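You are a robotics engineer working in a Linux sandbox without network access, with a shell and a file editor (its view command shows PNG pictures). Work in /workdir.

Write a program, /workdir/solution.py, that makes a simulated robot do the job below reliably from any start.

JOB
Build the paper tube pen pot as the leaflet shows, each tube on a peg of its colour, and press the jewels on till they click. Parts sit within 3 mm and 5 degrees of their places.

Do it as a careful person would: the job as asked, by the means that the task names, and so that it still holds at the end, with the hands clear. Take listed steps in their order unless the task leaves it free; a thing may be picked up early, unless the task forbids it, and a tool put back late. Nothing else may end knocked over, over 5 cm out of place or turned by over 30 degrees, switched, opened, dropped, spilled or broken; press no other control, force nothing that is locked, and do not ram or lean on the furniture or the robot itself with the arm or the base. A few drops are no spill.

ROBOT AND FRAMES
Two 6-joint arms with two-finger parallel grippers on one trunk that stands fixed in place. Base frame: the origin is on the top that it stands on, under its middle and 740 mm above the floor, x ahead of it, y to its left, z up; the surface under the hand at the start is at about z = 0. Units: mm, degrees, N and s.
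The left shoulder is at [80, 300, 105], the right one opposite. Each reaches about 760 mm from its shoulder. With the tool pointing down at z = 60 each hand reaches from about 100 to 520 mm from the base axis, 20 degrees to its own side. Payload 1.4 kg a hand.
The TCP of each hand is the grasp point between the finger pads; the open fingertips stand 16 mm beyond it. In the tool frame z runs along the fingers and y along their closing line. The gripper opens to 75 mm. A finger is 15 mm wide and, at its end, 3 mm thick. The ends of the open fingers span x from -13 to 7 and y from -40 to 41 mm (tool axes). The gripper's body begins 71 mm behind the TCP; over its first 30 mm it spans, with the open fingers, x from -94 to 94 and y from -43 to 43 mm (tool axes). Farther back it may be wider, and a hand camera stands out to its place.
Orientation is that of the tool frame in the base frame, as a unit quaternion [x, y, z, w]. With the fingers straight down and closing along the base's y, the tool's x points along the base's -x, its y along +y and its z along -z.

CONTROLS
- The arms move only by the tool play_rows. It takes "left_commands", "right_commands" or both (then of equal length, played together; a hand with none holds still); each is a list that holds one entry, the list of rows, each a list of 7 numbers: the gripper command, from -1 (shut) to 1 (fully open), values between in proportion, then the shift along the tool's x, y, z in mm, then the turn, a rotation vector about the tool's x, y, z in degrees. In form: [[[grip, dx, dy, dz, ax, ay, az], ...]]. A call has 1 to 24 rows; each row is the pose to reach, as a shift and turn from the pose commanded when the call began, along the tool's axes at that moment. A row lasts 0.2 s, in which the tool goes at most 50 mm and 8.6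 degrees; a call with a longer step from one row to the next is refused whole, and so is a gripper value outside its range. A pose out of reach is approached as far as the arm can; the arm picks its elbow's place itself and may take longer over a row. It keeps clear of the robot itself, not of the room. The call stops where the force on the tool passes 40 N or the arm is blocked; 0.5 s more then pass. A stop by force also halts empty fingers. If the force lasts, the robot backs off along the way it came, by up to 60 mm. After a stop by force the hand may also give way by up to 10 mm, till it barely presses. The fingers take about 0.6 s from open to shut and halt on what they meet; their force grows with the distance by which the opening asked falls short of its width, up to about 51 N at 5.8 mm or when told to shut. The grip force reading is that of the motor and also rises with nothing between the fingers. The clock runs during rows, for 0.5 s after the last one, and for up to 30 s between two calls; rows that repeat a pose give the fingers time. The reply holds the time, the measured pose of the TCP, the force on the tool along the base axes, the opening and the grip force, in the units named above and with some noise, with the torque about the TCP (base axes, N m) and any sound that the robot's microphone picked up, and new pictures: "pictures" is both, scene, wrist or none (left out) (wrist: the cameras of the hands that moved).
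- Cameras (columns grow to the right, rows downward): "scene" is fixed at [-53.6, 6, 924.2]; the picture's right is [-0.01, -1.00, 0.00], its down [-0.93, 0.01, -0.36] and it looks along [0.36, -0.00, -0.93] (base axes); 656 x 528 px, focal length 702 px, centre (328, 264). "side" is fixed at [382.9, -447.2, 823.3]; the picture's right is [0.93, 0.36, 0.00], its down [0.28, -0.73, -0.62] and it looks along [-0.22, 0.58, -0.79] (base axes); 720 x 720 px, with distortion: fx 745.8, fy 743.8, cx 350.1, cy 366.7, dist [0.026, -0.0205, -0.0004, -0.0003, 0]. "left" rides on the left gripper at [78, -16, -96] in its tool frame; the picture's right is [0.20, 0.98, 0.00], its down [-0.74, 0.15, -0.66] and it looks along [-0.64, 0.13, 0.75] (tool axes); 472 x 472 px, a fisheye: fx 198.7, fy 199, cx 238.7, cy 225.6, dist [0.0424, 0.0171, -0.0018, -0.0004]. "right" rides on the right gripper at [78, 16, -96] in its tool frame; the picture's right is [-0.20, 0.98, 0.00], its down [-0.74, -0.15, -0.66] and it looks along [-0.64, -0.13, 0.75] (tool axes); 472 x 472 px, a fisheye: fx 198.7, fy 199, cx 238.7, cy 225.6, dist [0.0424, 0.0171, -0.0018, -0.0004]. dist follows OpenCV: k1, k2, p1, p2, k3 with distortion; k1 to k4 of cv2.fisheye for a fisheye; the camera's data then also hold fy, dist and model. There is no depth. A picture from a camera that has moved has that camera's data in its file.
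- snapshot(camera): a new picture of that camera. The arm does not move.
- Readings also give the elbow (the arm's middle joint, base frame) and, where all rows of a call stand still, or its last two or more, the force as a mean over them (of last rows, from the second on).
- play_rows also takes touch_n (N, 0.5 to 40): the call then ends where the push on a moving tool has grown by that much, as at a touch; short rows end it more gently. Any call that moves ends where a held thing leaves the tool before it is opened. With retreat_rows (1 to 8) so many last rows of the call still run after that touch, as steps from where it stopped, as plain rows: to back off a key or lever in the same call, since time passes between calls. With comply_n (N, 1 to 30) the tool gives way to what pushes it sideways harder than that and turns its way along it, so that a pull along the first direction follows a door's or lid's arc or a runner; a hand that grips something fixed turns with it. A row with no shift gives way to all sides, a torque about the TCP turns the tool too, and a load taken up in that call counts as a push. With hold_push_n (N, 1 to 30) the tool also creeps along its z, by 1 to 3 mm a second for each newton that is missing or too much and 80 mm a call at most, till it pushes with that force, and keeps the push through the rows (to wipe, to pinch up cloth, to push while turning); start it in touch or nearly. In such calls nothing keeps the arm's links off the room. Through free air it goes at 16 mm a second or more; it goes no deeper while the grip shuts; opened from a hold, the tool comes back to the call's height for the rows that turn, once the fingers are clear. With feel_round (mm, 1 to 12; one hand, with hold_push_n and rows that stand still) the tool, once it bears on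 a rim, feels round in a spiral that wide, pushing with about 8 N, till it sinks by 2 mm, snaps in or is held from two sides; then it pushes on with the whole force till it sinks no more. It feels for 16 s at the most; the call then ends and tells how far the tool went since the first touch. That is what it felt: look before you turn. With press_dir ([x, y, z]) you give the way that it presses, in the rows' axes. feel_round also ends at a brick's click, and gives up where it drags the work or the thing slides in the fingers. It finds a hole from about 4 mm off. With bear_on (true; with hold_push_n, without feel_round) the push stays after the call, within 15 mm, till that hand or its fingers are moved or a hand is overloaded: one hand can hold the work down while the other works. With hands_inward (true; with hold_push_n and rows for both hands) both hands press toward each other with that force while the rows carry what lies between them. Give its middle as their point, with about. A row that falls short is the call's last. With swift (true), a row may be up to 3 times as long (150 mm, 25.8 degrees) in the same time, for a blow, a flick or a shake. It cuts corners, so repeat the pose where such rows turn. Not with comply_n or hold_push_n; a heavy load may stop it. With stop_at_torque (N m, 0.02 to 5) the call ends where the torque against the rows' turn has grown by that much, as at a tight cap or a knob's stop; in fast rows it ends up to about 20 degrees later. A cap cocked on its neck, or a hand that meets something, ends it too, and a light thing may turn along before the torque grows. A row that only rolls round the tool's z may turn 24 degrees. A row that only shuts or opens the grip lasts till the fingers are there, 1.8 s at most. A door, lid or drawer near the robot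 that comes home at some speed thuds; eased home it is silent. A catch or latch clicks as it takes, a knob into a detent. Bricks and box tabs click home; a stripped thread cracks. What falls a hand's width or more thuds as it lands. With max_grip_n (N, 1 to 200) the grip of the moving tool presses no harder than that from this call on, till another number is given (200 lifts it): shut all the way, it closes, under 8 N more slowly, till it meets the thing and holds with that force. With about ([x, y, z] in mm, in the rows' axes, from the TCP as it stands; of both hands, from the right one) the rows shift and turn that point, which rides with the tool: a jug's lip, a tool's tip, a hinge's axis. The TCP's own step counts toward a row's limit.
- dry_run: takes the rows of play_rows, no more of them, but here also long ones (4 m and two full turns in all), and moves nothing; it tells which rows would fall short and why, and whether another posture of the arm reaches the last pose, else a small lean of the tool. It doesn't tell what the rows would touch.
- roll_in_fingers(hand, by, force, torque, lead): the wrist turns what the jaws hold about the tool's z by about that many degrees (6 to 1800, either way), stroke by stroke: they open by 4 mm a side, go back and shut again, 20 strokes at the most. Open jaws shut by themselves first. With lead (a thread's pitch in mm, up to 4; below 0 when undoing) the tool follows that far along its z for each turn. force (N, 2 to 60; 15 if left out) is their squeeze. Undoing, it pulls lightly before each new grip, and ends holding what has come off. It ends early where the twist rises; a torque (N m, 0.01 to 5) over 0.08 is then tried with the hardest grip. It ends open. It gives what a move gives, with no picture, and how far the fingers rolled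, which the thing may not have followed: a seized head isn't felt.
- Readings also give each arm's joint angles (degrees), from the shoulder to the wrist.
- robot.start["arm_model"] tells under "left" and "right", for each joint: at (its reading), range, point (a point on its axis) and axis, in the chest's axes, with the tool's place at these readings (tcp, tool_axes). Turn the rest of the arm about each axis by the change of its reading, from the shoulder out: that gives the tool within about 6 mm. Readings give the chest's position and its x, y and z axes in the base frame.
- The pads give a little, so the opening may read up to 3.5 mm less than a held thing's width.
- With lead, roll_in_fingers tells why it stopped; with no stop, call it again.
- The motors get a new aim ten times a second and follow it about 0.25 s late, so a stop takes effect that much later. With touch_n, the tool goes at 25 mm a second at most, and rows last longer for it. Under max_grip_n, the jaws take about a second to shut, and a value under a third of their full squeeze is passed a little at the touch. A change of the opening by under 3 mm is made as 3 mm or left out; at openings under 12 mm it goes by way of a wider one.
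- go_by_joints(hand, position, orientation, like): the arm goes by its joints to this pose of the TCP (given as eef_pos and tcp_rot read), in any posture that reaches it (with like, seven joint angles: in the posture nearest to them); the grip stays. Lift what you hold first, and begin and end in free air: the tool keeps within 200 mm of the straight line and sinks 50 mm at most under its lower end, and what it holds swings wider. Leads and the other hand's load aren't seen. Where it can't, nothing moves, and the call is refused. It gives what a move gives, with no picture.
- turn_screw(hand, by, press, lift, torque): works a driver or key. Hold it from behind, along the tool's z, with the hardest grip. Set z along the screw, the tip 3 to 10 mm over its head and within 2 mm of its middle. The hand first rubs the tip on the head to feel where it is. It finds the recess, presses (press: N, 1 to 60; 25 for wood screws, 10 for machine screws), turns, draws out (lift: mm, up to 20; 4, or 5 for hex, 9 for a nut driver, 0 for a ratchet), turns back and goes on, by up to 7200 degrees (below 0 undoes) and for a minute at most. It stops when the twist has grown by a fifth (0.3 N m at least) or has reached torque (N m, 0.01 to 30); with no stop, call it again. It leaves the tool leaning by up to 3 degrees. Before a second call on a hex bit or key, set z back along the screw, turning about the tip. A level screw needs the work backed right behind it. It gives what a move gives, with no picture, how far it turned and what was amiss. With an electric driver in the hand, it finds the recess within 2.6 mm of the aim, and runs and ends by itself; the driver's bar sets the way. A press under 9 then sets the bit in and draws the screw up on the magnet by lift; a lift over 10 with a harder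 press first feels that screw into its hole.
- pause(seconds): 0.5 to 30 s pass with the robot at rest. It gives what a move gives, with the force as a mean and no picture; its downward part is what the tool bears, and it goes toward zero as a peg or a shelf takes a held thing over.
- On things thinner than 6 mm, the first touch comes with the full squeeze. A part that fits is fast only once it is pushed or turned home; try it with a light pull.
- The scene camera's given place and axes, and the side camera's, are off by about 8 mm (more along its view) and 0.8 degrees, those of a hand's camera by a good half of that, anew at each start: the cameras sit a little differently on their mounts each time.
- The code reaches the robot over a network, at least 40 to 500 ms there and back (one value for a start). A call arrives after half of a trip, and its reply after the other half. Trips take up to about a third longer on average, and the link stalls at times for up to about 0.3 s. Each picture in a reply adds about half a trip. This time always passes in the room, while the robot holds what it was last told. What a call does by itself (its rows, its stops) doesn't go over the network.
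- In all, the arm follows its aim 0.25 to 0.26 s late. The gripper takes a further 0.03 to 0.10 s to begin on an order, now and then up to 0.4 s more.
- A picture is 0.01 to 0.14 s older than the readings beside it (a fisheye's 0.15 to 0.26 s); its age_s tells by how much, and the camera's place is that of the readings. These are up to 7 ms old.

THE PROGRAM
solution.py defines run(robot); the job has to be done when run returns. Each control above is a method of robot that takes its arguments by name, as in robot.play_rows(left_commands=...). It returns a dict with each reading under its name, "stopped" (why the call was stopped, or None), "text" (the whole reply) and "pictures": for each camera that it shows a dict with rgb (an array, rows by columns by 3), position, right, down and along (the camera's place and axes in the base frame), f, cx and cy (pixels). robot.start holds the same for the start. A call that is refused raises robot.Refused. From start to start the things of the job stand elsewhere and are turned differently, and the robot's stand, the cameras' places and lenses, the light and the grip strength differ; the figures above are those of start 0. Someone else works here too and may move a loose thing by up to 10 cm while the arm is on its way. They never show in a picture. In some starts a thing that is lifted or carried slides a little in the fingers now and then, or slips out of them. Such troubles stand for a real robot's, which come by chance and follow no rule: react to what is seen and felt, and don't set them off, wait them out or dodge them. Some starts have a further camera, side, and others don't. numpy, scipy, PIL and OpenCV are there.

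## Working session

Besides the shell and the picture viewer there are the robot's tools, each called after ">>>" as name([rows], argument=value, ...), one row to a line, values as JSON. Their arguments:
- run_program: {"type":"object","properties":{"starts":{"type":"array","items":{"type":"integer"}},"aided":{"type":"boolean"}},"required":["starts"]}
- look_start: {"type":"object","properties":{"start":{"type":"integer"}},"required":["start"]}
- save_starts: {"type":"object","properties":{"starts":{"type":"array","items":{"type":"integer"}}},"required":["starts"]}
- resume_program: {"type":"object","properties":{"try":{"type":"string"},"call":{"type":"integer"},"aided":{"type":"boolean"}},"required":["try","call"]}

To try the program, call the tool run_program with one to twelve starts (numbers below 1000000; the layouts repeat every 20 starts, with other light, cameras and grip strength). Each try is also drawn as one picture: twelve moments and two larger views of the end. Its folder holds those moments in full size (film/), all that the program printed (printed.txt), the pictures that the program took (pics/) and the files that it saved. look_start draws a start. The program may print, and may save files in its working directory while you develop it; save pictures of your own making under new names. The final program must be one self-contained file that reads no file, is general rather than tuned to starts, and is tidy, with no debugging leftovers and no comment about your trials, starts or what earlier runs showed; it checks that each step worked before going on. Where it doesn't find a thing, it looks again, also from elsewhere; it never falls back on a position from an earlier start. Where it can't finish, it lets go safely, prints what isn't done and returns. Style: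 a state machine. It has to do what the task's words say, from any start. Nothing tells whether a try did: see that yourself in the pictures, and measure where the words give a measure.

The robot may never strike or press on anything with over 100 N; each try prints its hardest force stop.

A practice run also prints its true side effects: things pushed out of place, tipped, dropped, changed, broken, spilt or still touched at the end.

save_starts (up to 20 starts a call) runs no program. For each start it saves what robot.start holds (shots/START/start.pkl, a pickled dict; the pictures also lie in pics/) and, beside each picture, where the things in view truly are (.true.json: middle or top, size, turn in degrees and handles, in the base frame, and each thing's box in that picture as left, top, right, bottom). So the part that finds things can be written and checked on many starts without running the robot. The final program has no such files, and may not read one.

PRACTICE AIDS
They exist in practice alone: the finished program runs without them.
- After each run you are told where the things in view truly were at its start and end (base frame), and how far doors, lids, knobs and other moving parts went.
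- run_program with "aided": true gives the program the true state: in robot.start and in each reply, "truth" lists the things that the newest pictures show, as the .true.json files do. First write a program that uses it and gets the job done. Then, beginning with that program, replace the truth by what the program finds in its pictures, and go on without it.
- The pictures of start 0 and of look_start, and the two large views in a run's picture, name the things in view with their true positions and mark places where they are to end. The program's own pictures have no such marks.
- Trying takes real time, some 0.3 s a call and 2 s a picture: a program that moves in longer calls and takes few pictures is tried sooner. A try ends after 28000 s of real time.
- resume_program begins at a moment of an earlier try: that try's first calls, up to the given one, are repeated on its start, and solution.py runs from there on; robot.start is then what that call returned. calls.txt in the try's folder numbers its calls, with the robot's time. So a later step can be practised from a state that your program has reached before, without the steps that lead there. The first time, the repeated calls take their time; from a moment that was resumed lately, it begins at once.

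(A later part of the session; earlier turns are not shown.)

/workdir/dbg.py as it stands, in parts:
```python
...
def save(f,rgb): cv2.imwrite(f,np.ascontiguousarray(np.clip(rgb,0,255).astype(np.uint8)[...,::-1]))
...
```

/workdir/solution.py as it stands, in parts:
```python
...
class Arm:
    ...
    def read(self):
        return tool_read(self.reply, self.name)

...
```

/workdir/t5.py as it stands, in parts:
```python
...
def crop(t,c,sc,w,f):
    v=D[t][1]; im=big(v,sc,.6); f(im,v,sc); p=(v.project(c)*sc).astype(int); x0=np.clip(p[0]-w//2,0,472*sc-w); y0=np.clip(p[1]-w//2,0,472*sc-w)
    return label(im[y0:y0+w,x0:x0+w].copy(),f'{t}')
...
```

```bash
cd /workdir && cat > sheet041.py <<'EOF'
import glob, os
from PIL import Image, ImageDraw
for start, call in ((201,133),(202,370),(203,325),(204,354),(206,344),(207,277)):
    d=f"runs/041_start{start}"
    files=sorted(glob.glob(d+"/pics/*.png"))
    files=[f for f in files if call-40<=int(os.path.basename(f)[:3])<=call]
    scene=[f for f in files if "scene" in f][-1:]
    hand=[f for f in files if f not in scene][-27:]
    W=256
    sheet=Image.new("RGB",(7*W,4*W))
    for k,f in enumerate(hand+scene):
        im=Image.open(f).convert("RGB")
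        if f in scene: im=im.crop((150,100,500,450))
        else: im=im.crop((86,56,386,356))
        im=im.resize((W,W))
        ImageDraw.Draw(im).text((4,4),f"{os.path.basename(f)}",fill=(255,255,0))
        sheet.paste(im,((k%7)*W,(k//7)*W))
    sheet.save(f"/tmp/sheet_{start}.png")
EOF
python3 sheet041.py
```

```text
(no output)
```

View /tmp/sheet_201.png

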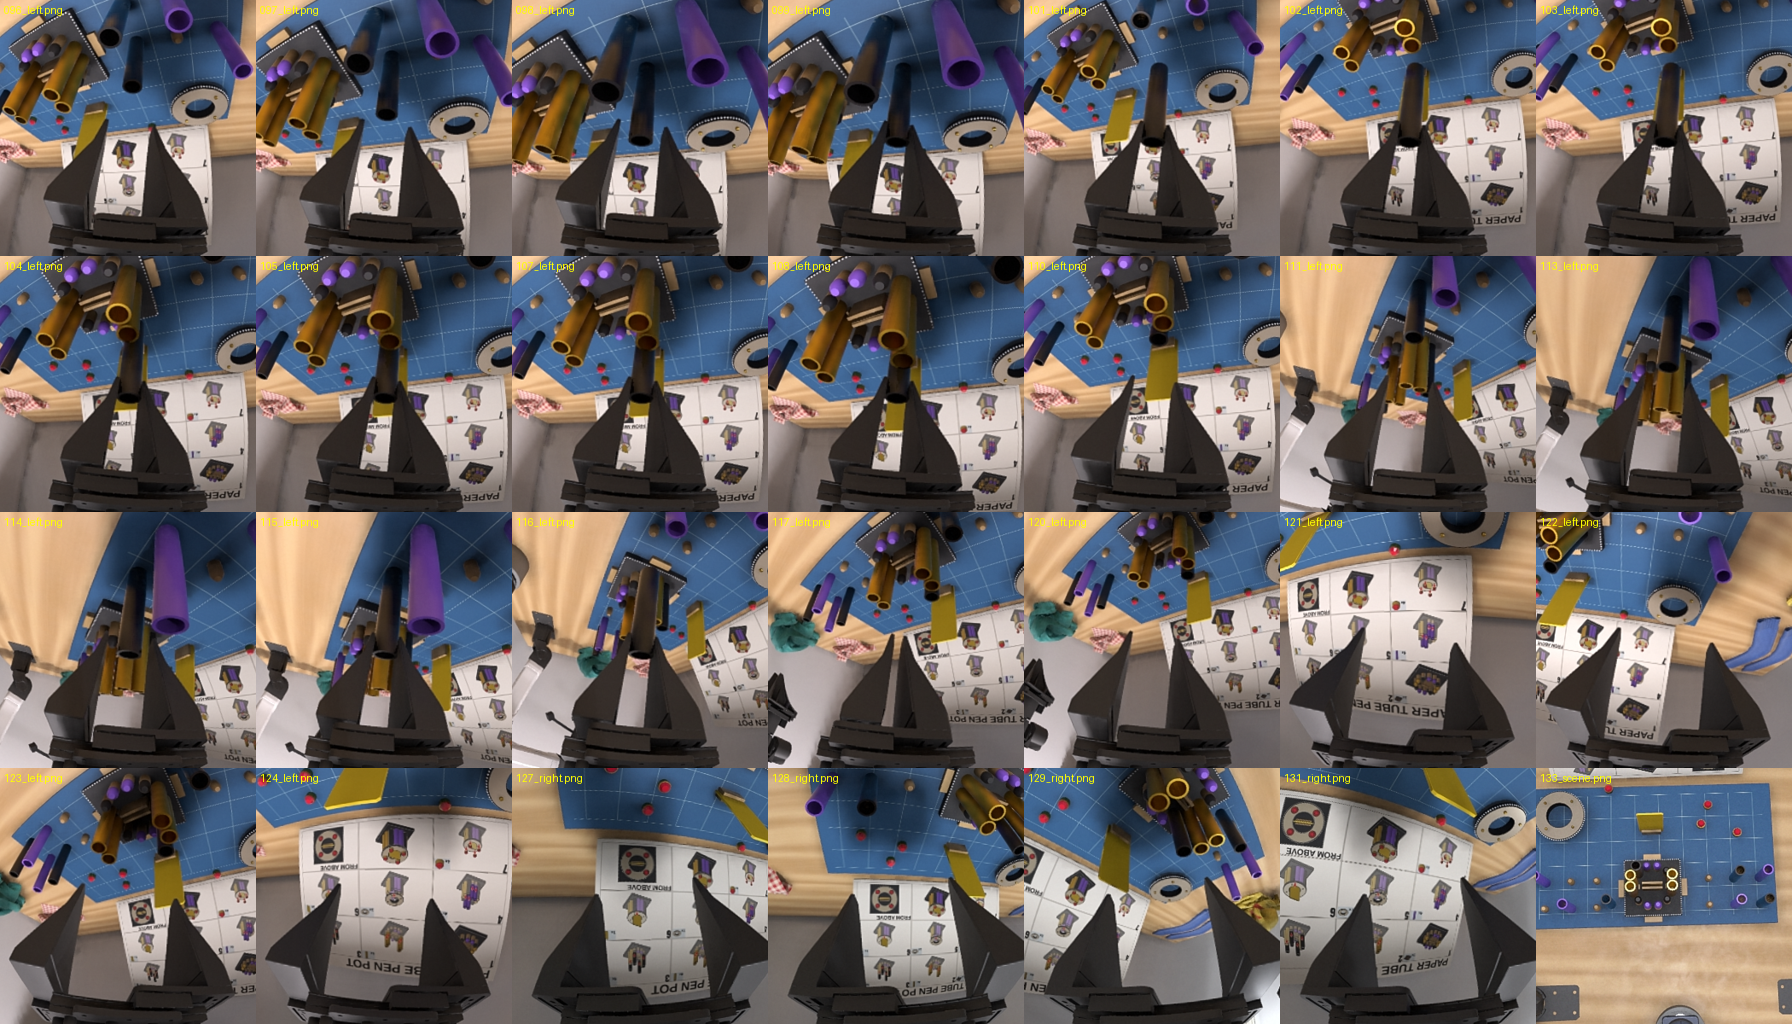

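View /tmp/sheet_202.png

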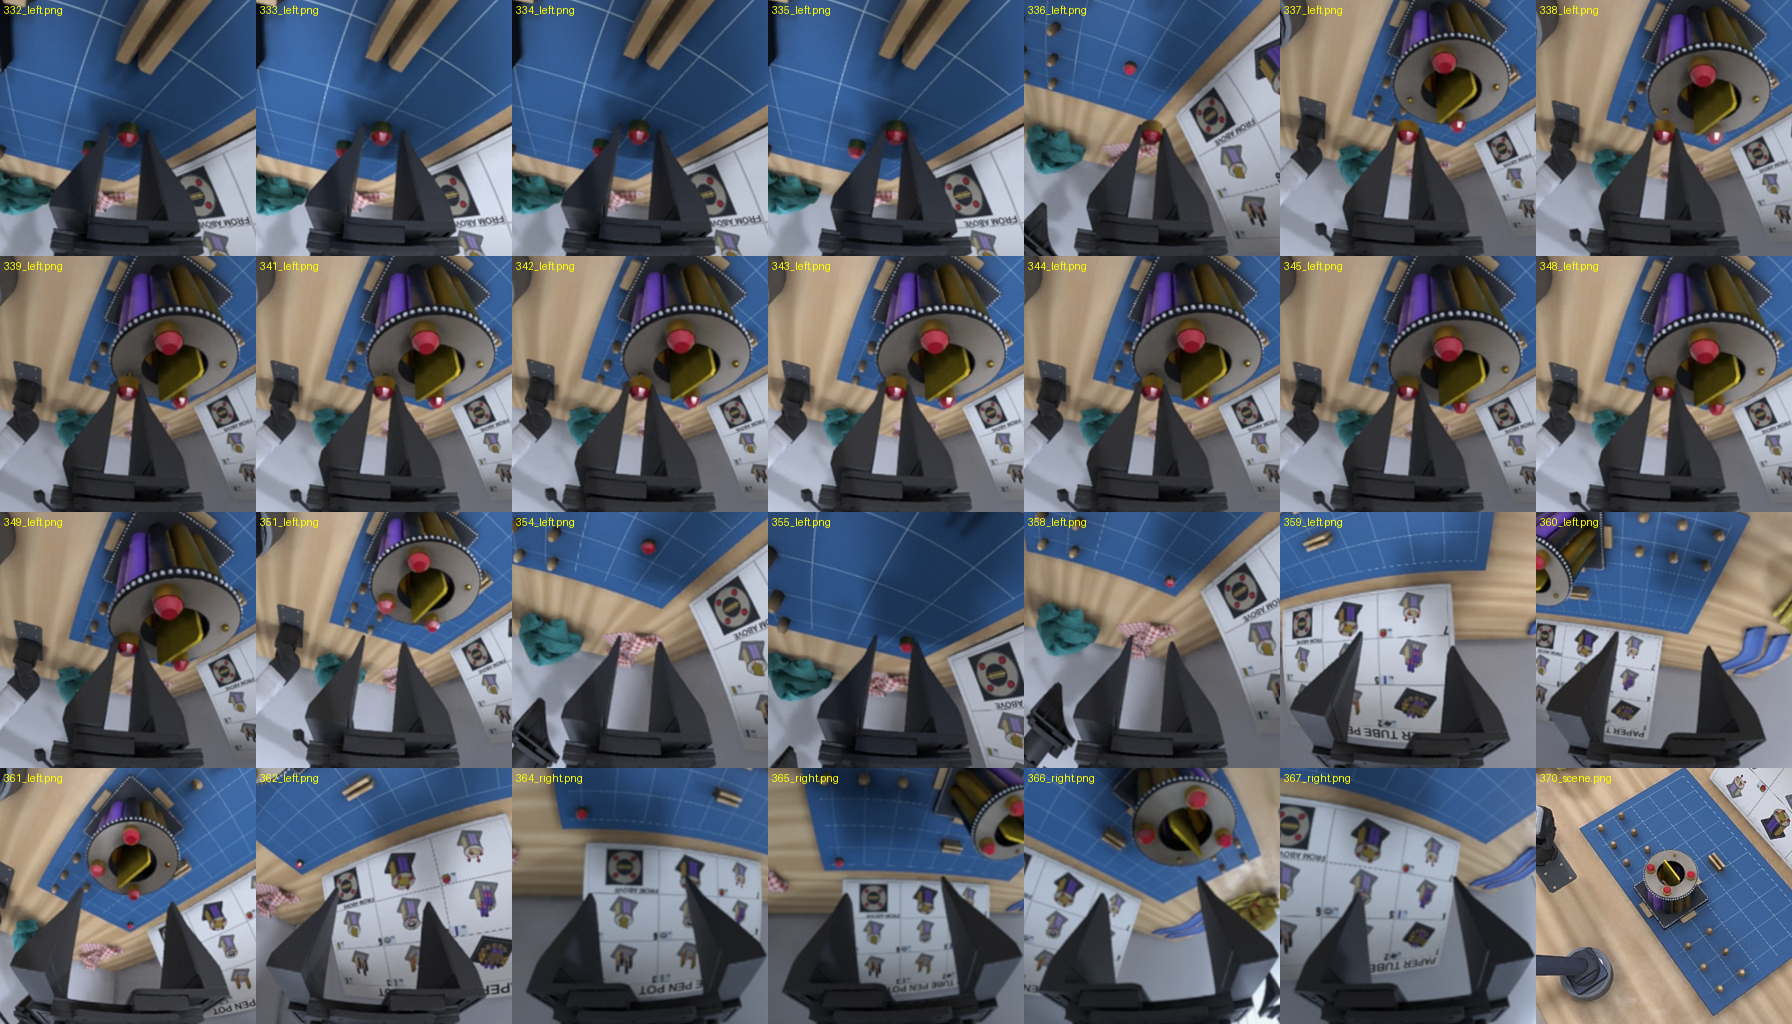

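View /tmp/sheet_203.png

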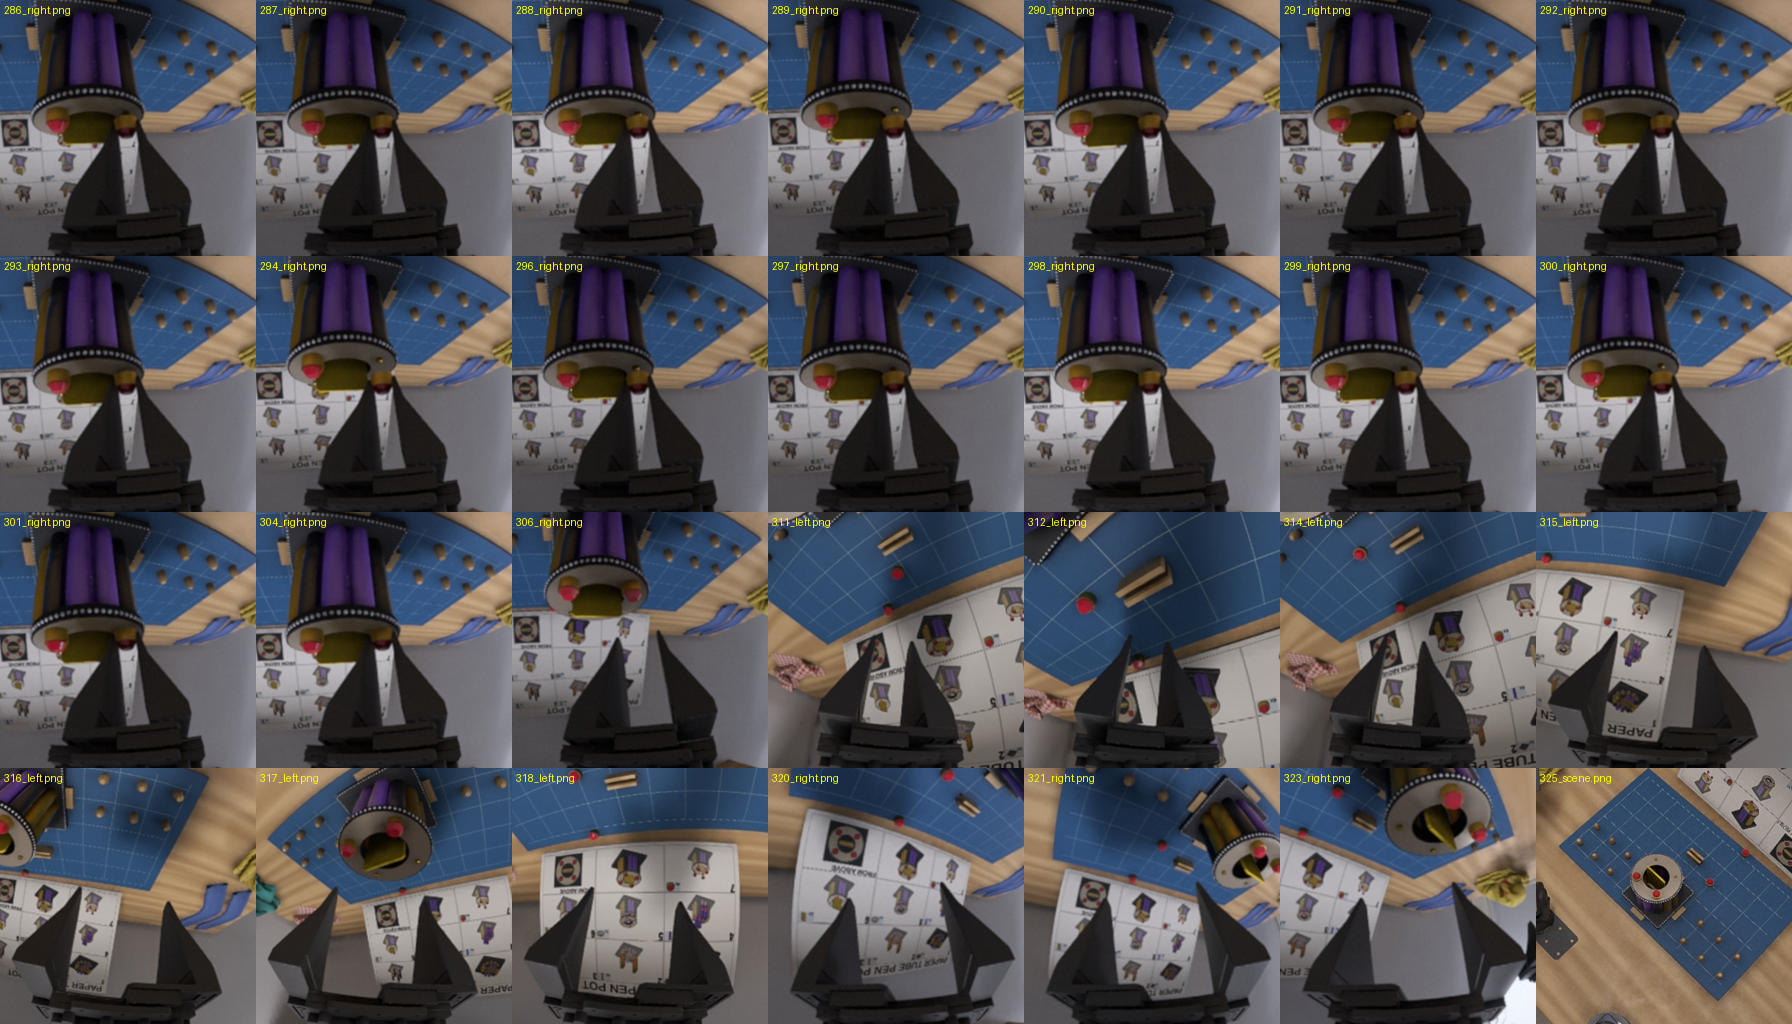

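View /tmp/sheet_204.png

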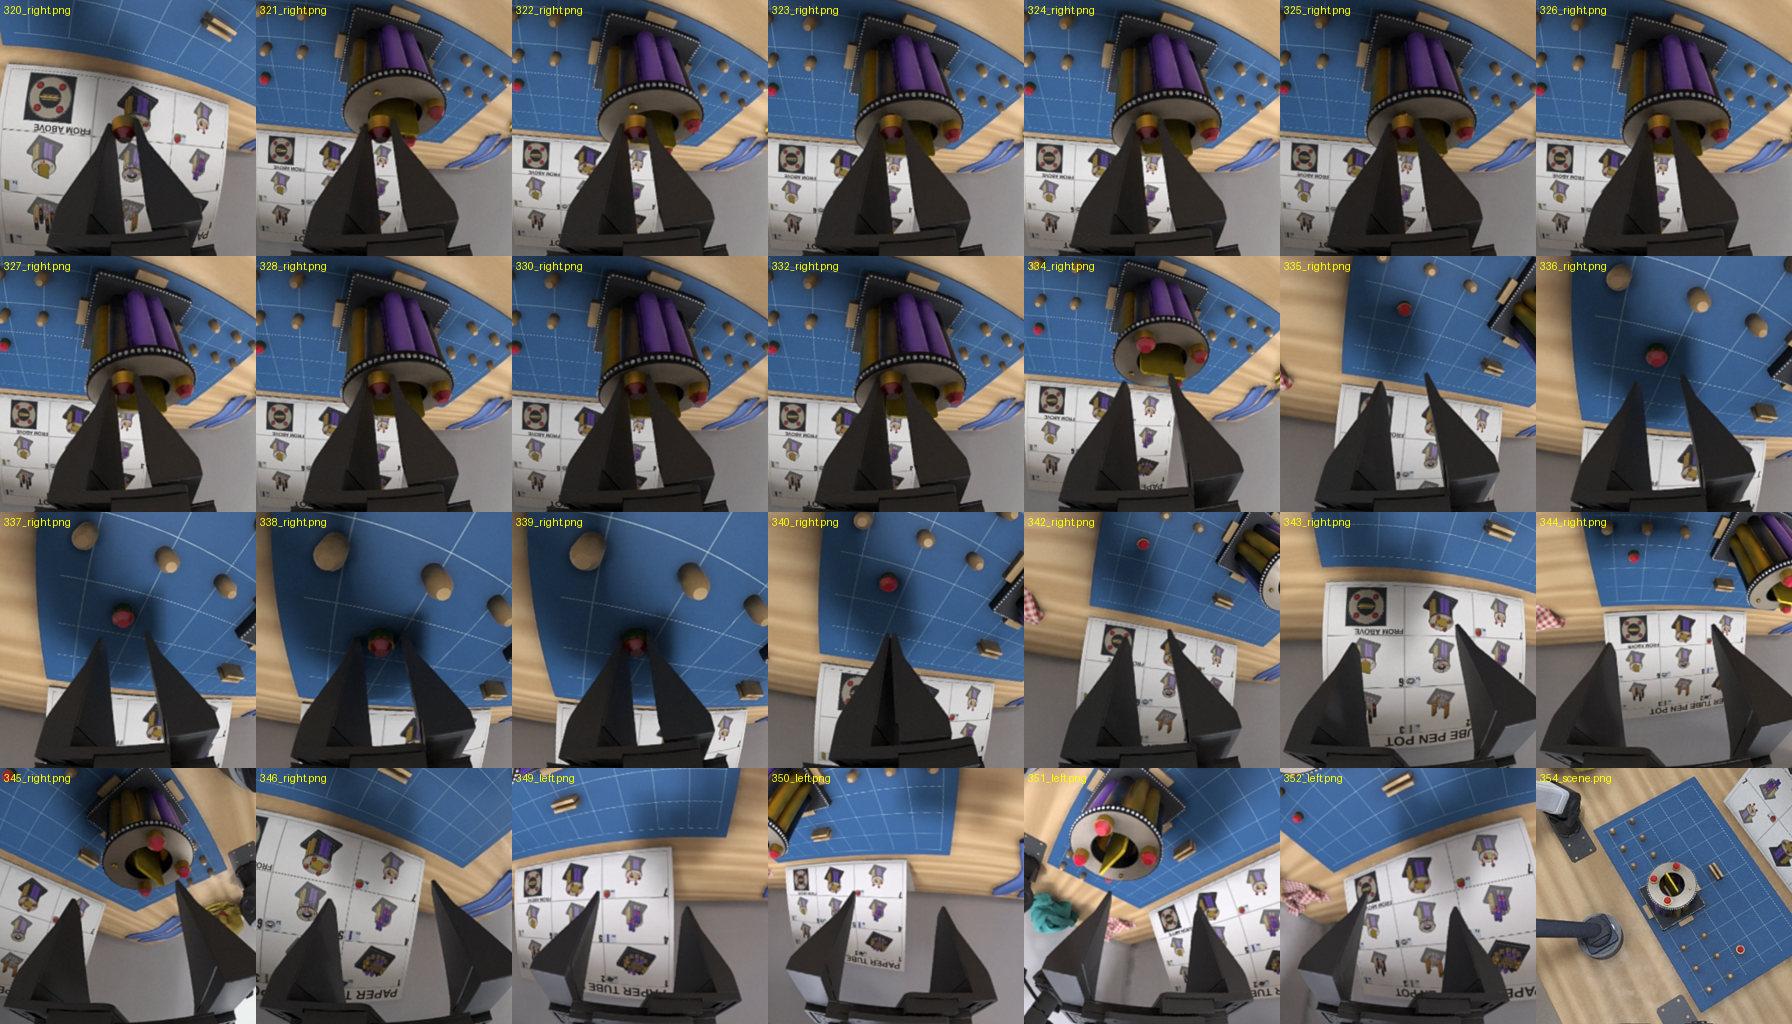

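View /tmp/sheet_206.png

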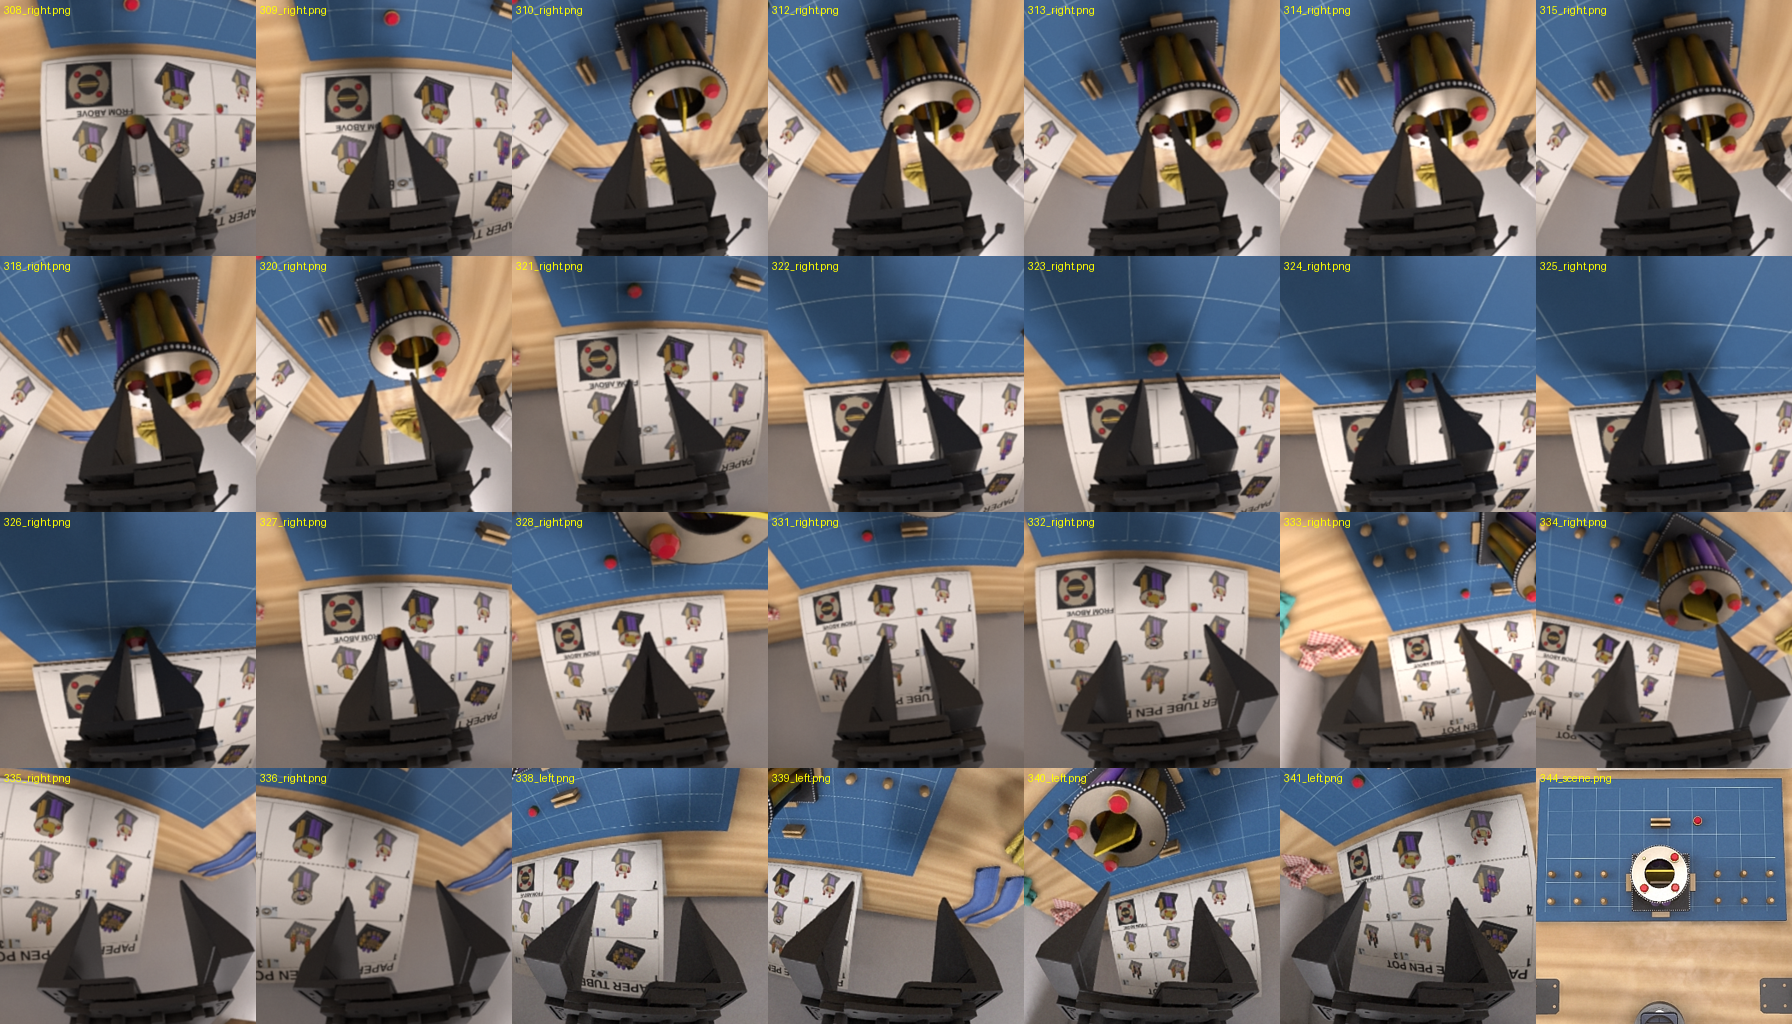

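View /tmp/sheet_207.png

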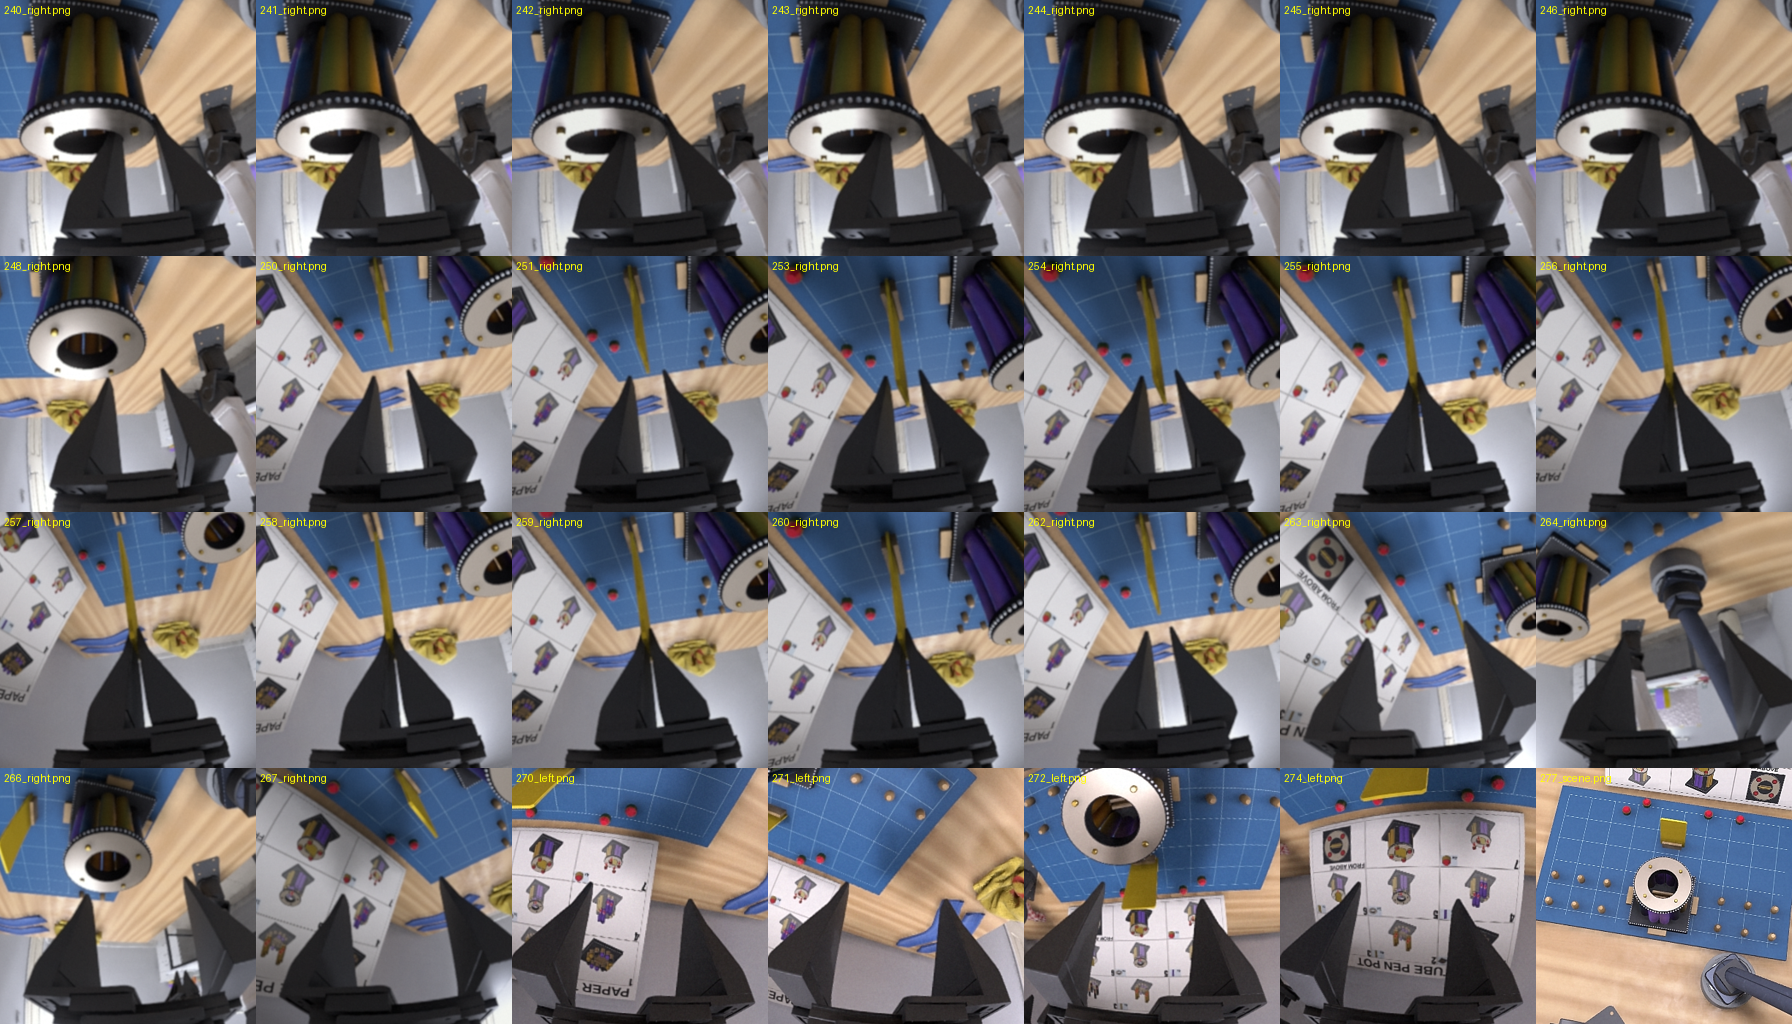

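```bash
cd /workdir && python3 - <<'EOF'
import glob, os
from PIL import Image, ImageDraw
W,H=440,354
sheet=Image.new("RGB",(4*W,3*H))
for k,s in enumerate(range(200,212)):
    f=sorted(glob.glob(f"runs/041_start{s}/film/*.png"))[-1]
    im=Image.open(f).convert("RGB"); w,h=im.size
    im=im.crop((int(w*.17),int(h*.1),int(w*.83),int(h*.76))).resize((W,H),Image.LANCZOS)
    ImageDraw.Draw(im).text((4,4),f"{s} {os.path.basename(f)}",fill=(255,255,0))
    sheet.paste(im,((k%4)*W,(k//4)*H))
sheet.save("/tmp/ends.png")
EOF
for d in runs/041_*; do cmp $d/solution.py solution.py || echo differs; done; python3 -c "import ast;ast.parse(open('solution.py').read())"; grep -n -E "^(import|from) |print\(" solution.py; sed -n 1,20p solution.py
```

```text
7:import copy
8:import re
10:import cv2
11:import numpy as np
12:from scipy.ndimage import gaussian_filter
13:from scipy.optimize import least_squares
14:from scipy.spatial.transform import Rotation
2257:        print(f"Not done: {', '.join(left)} ({self.trouble})." if left else "The pen pot is built.")
"""Builds the paper tube pen pot: twelve tubes on their pegs, the rim, the divider and four jewels.

The cutting mat's grid tells where each camera truly is, and the parts are found by fitting their outlines in the
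pictures. Job, at the end of the file, is the state machine.
"""

import copy
import re

import cv2
import numpy as np
from scipy.ndimage import gaussian_filter
from scipy.optimize import least_squares
from scipy.spatial.transform import Rotation

# The kit, in mm, in the mat's frame: origin on the table under the pot's middle,
# u toward the leaflet, v to the left, z up.
MAT_Z = 8.0
MAT_U, MAT_V = (-80.0, 220.0), (-254.0, 254.0)
GRID_U, GRID_V, GRID = (-50.0, 200.0), (-215.0, 235.0), 50.0
```

View /tmp/ends.png

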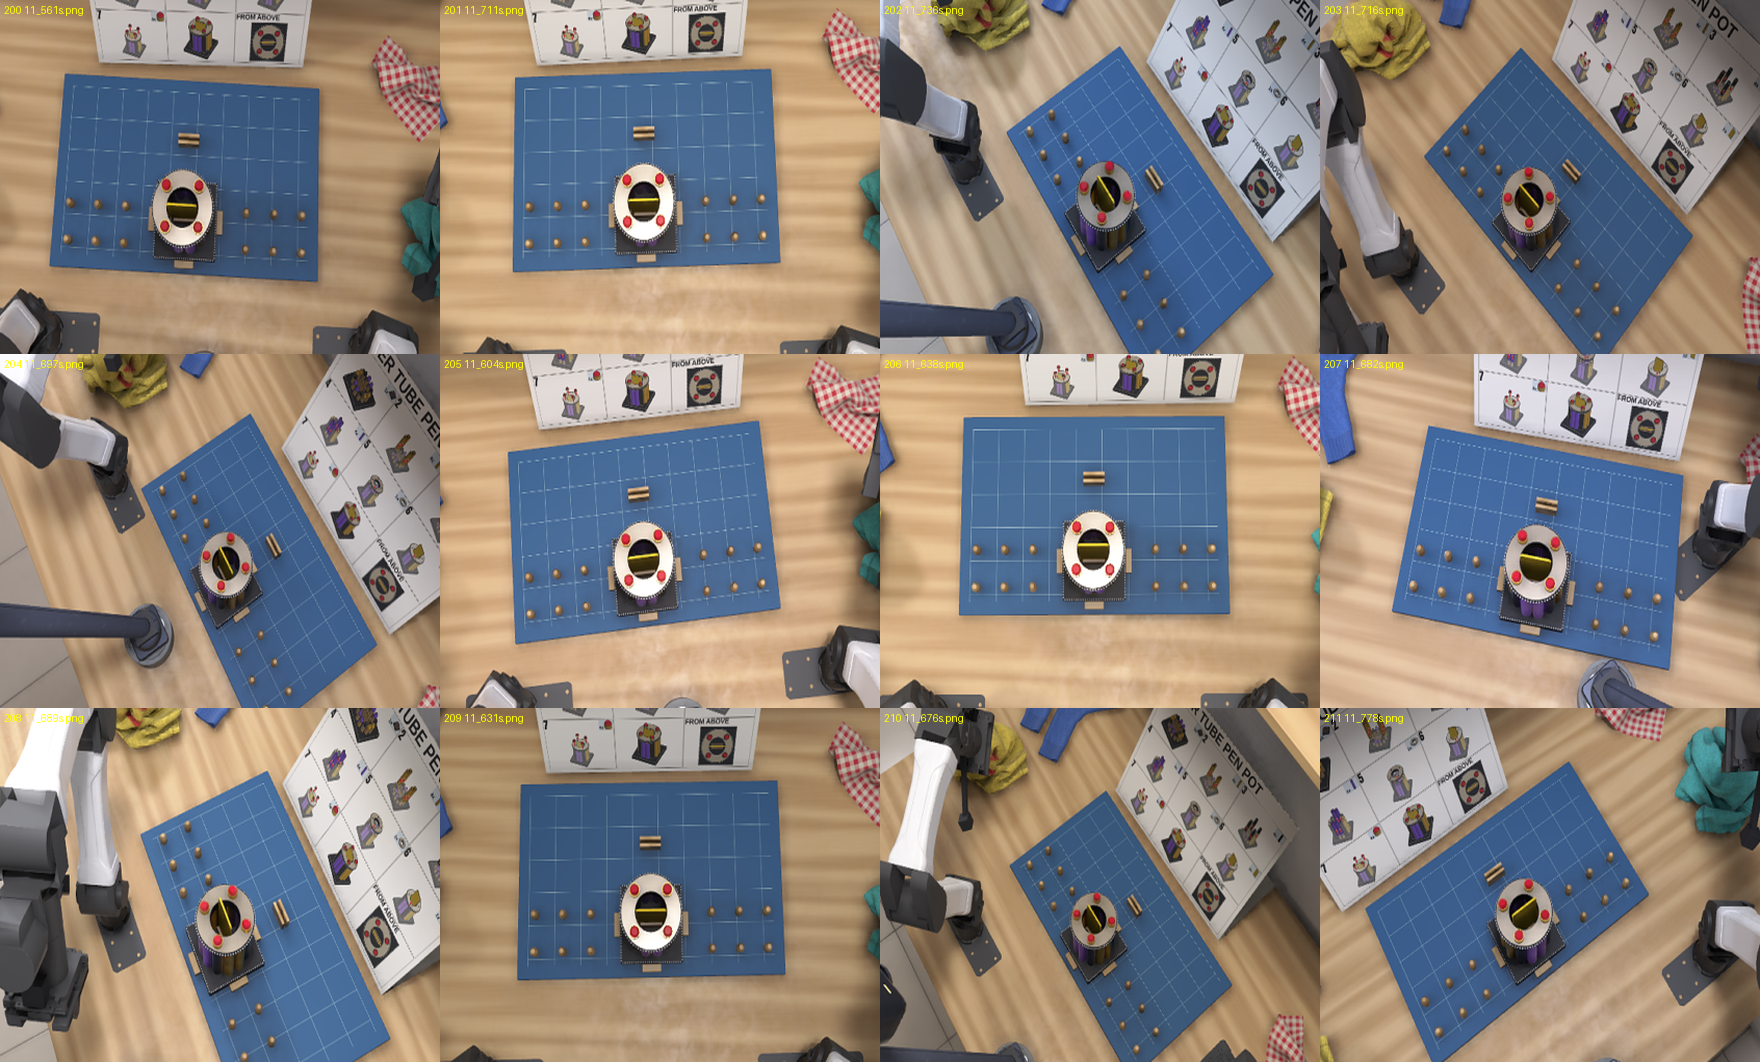

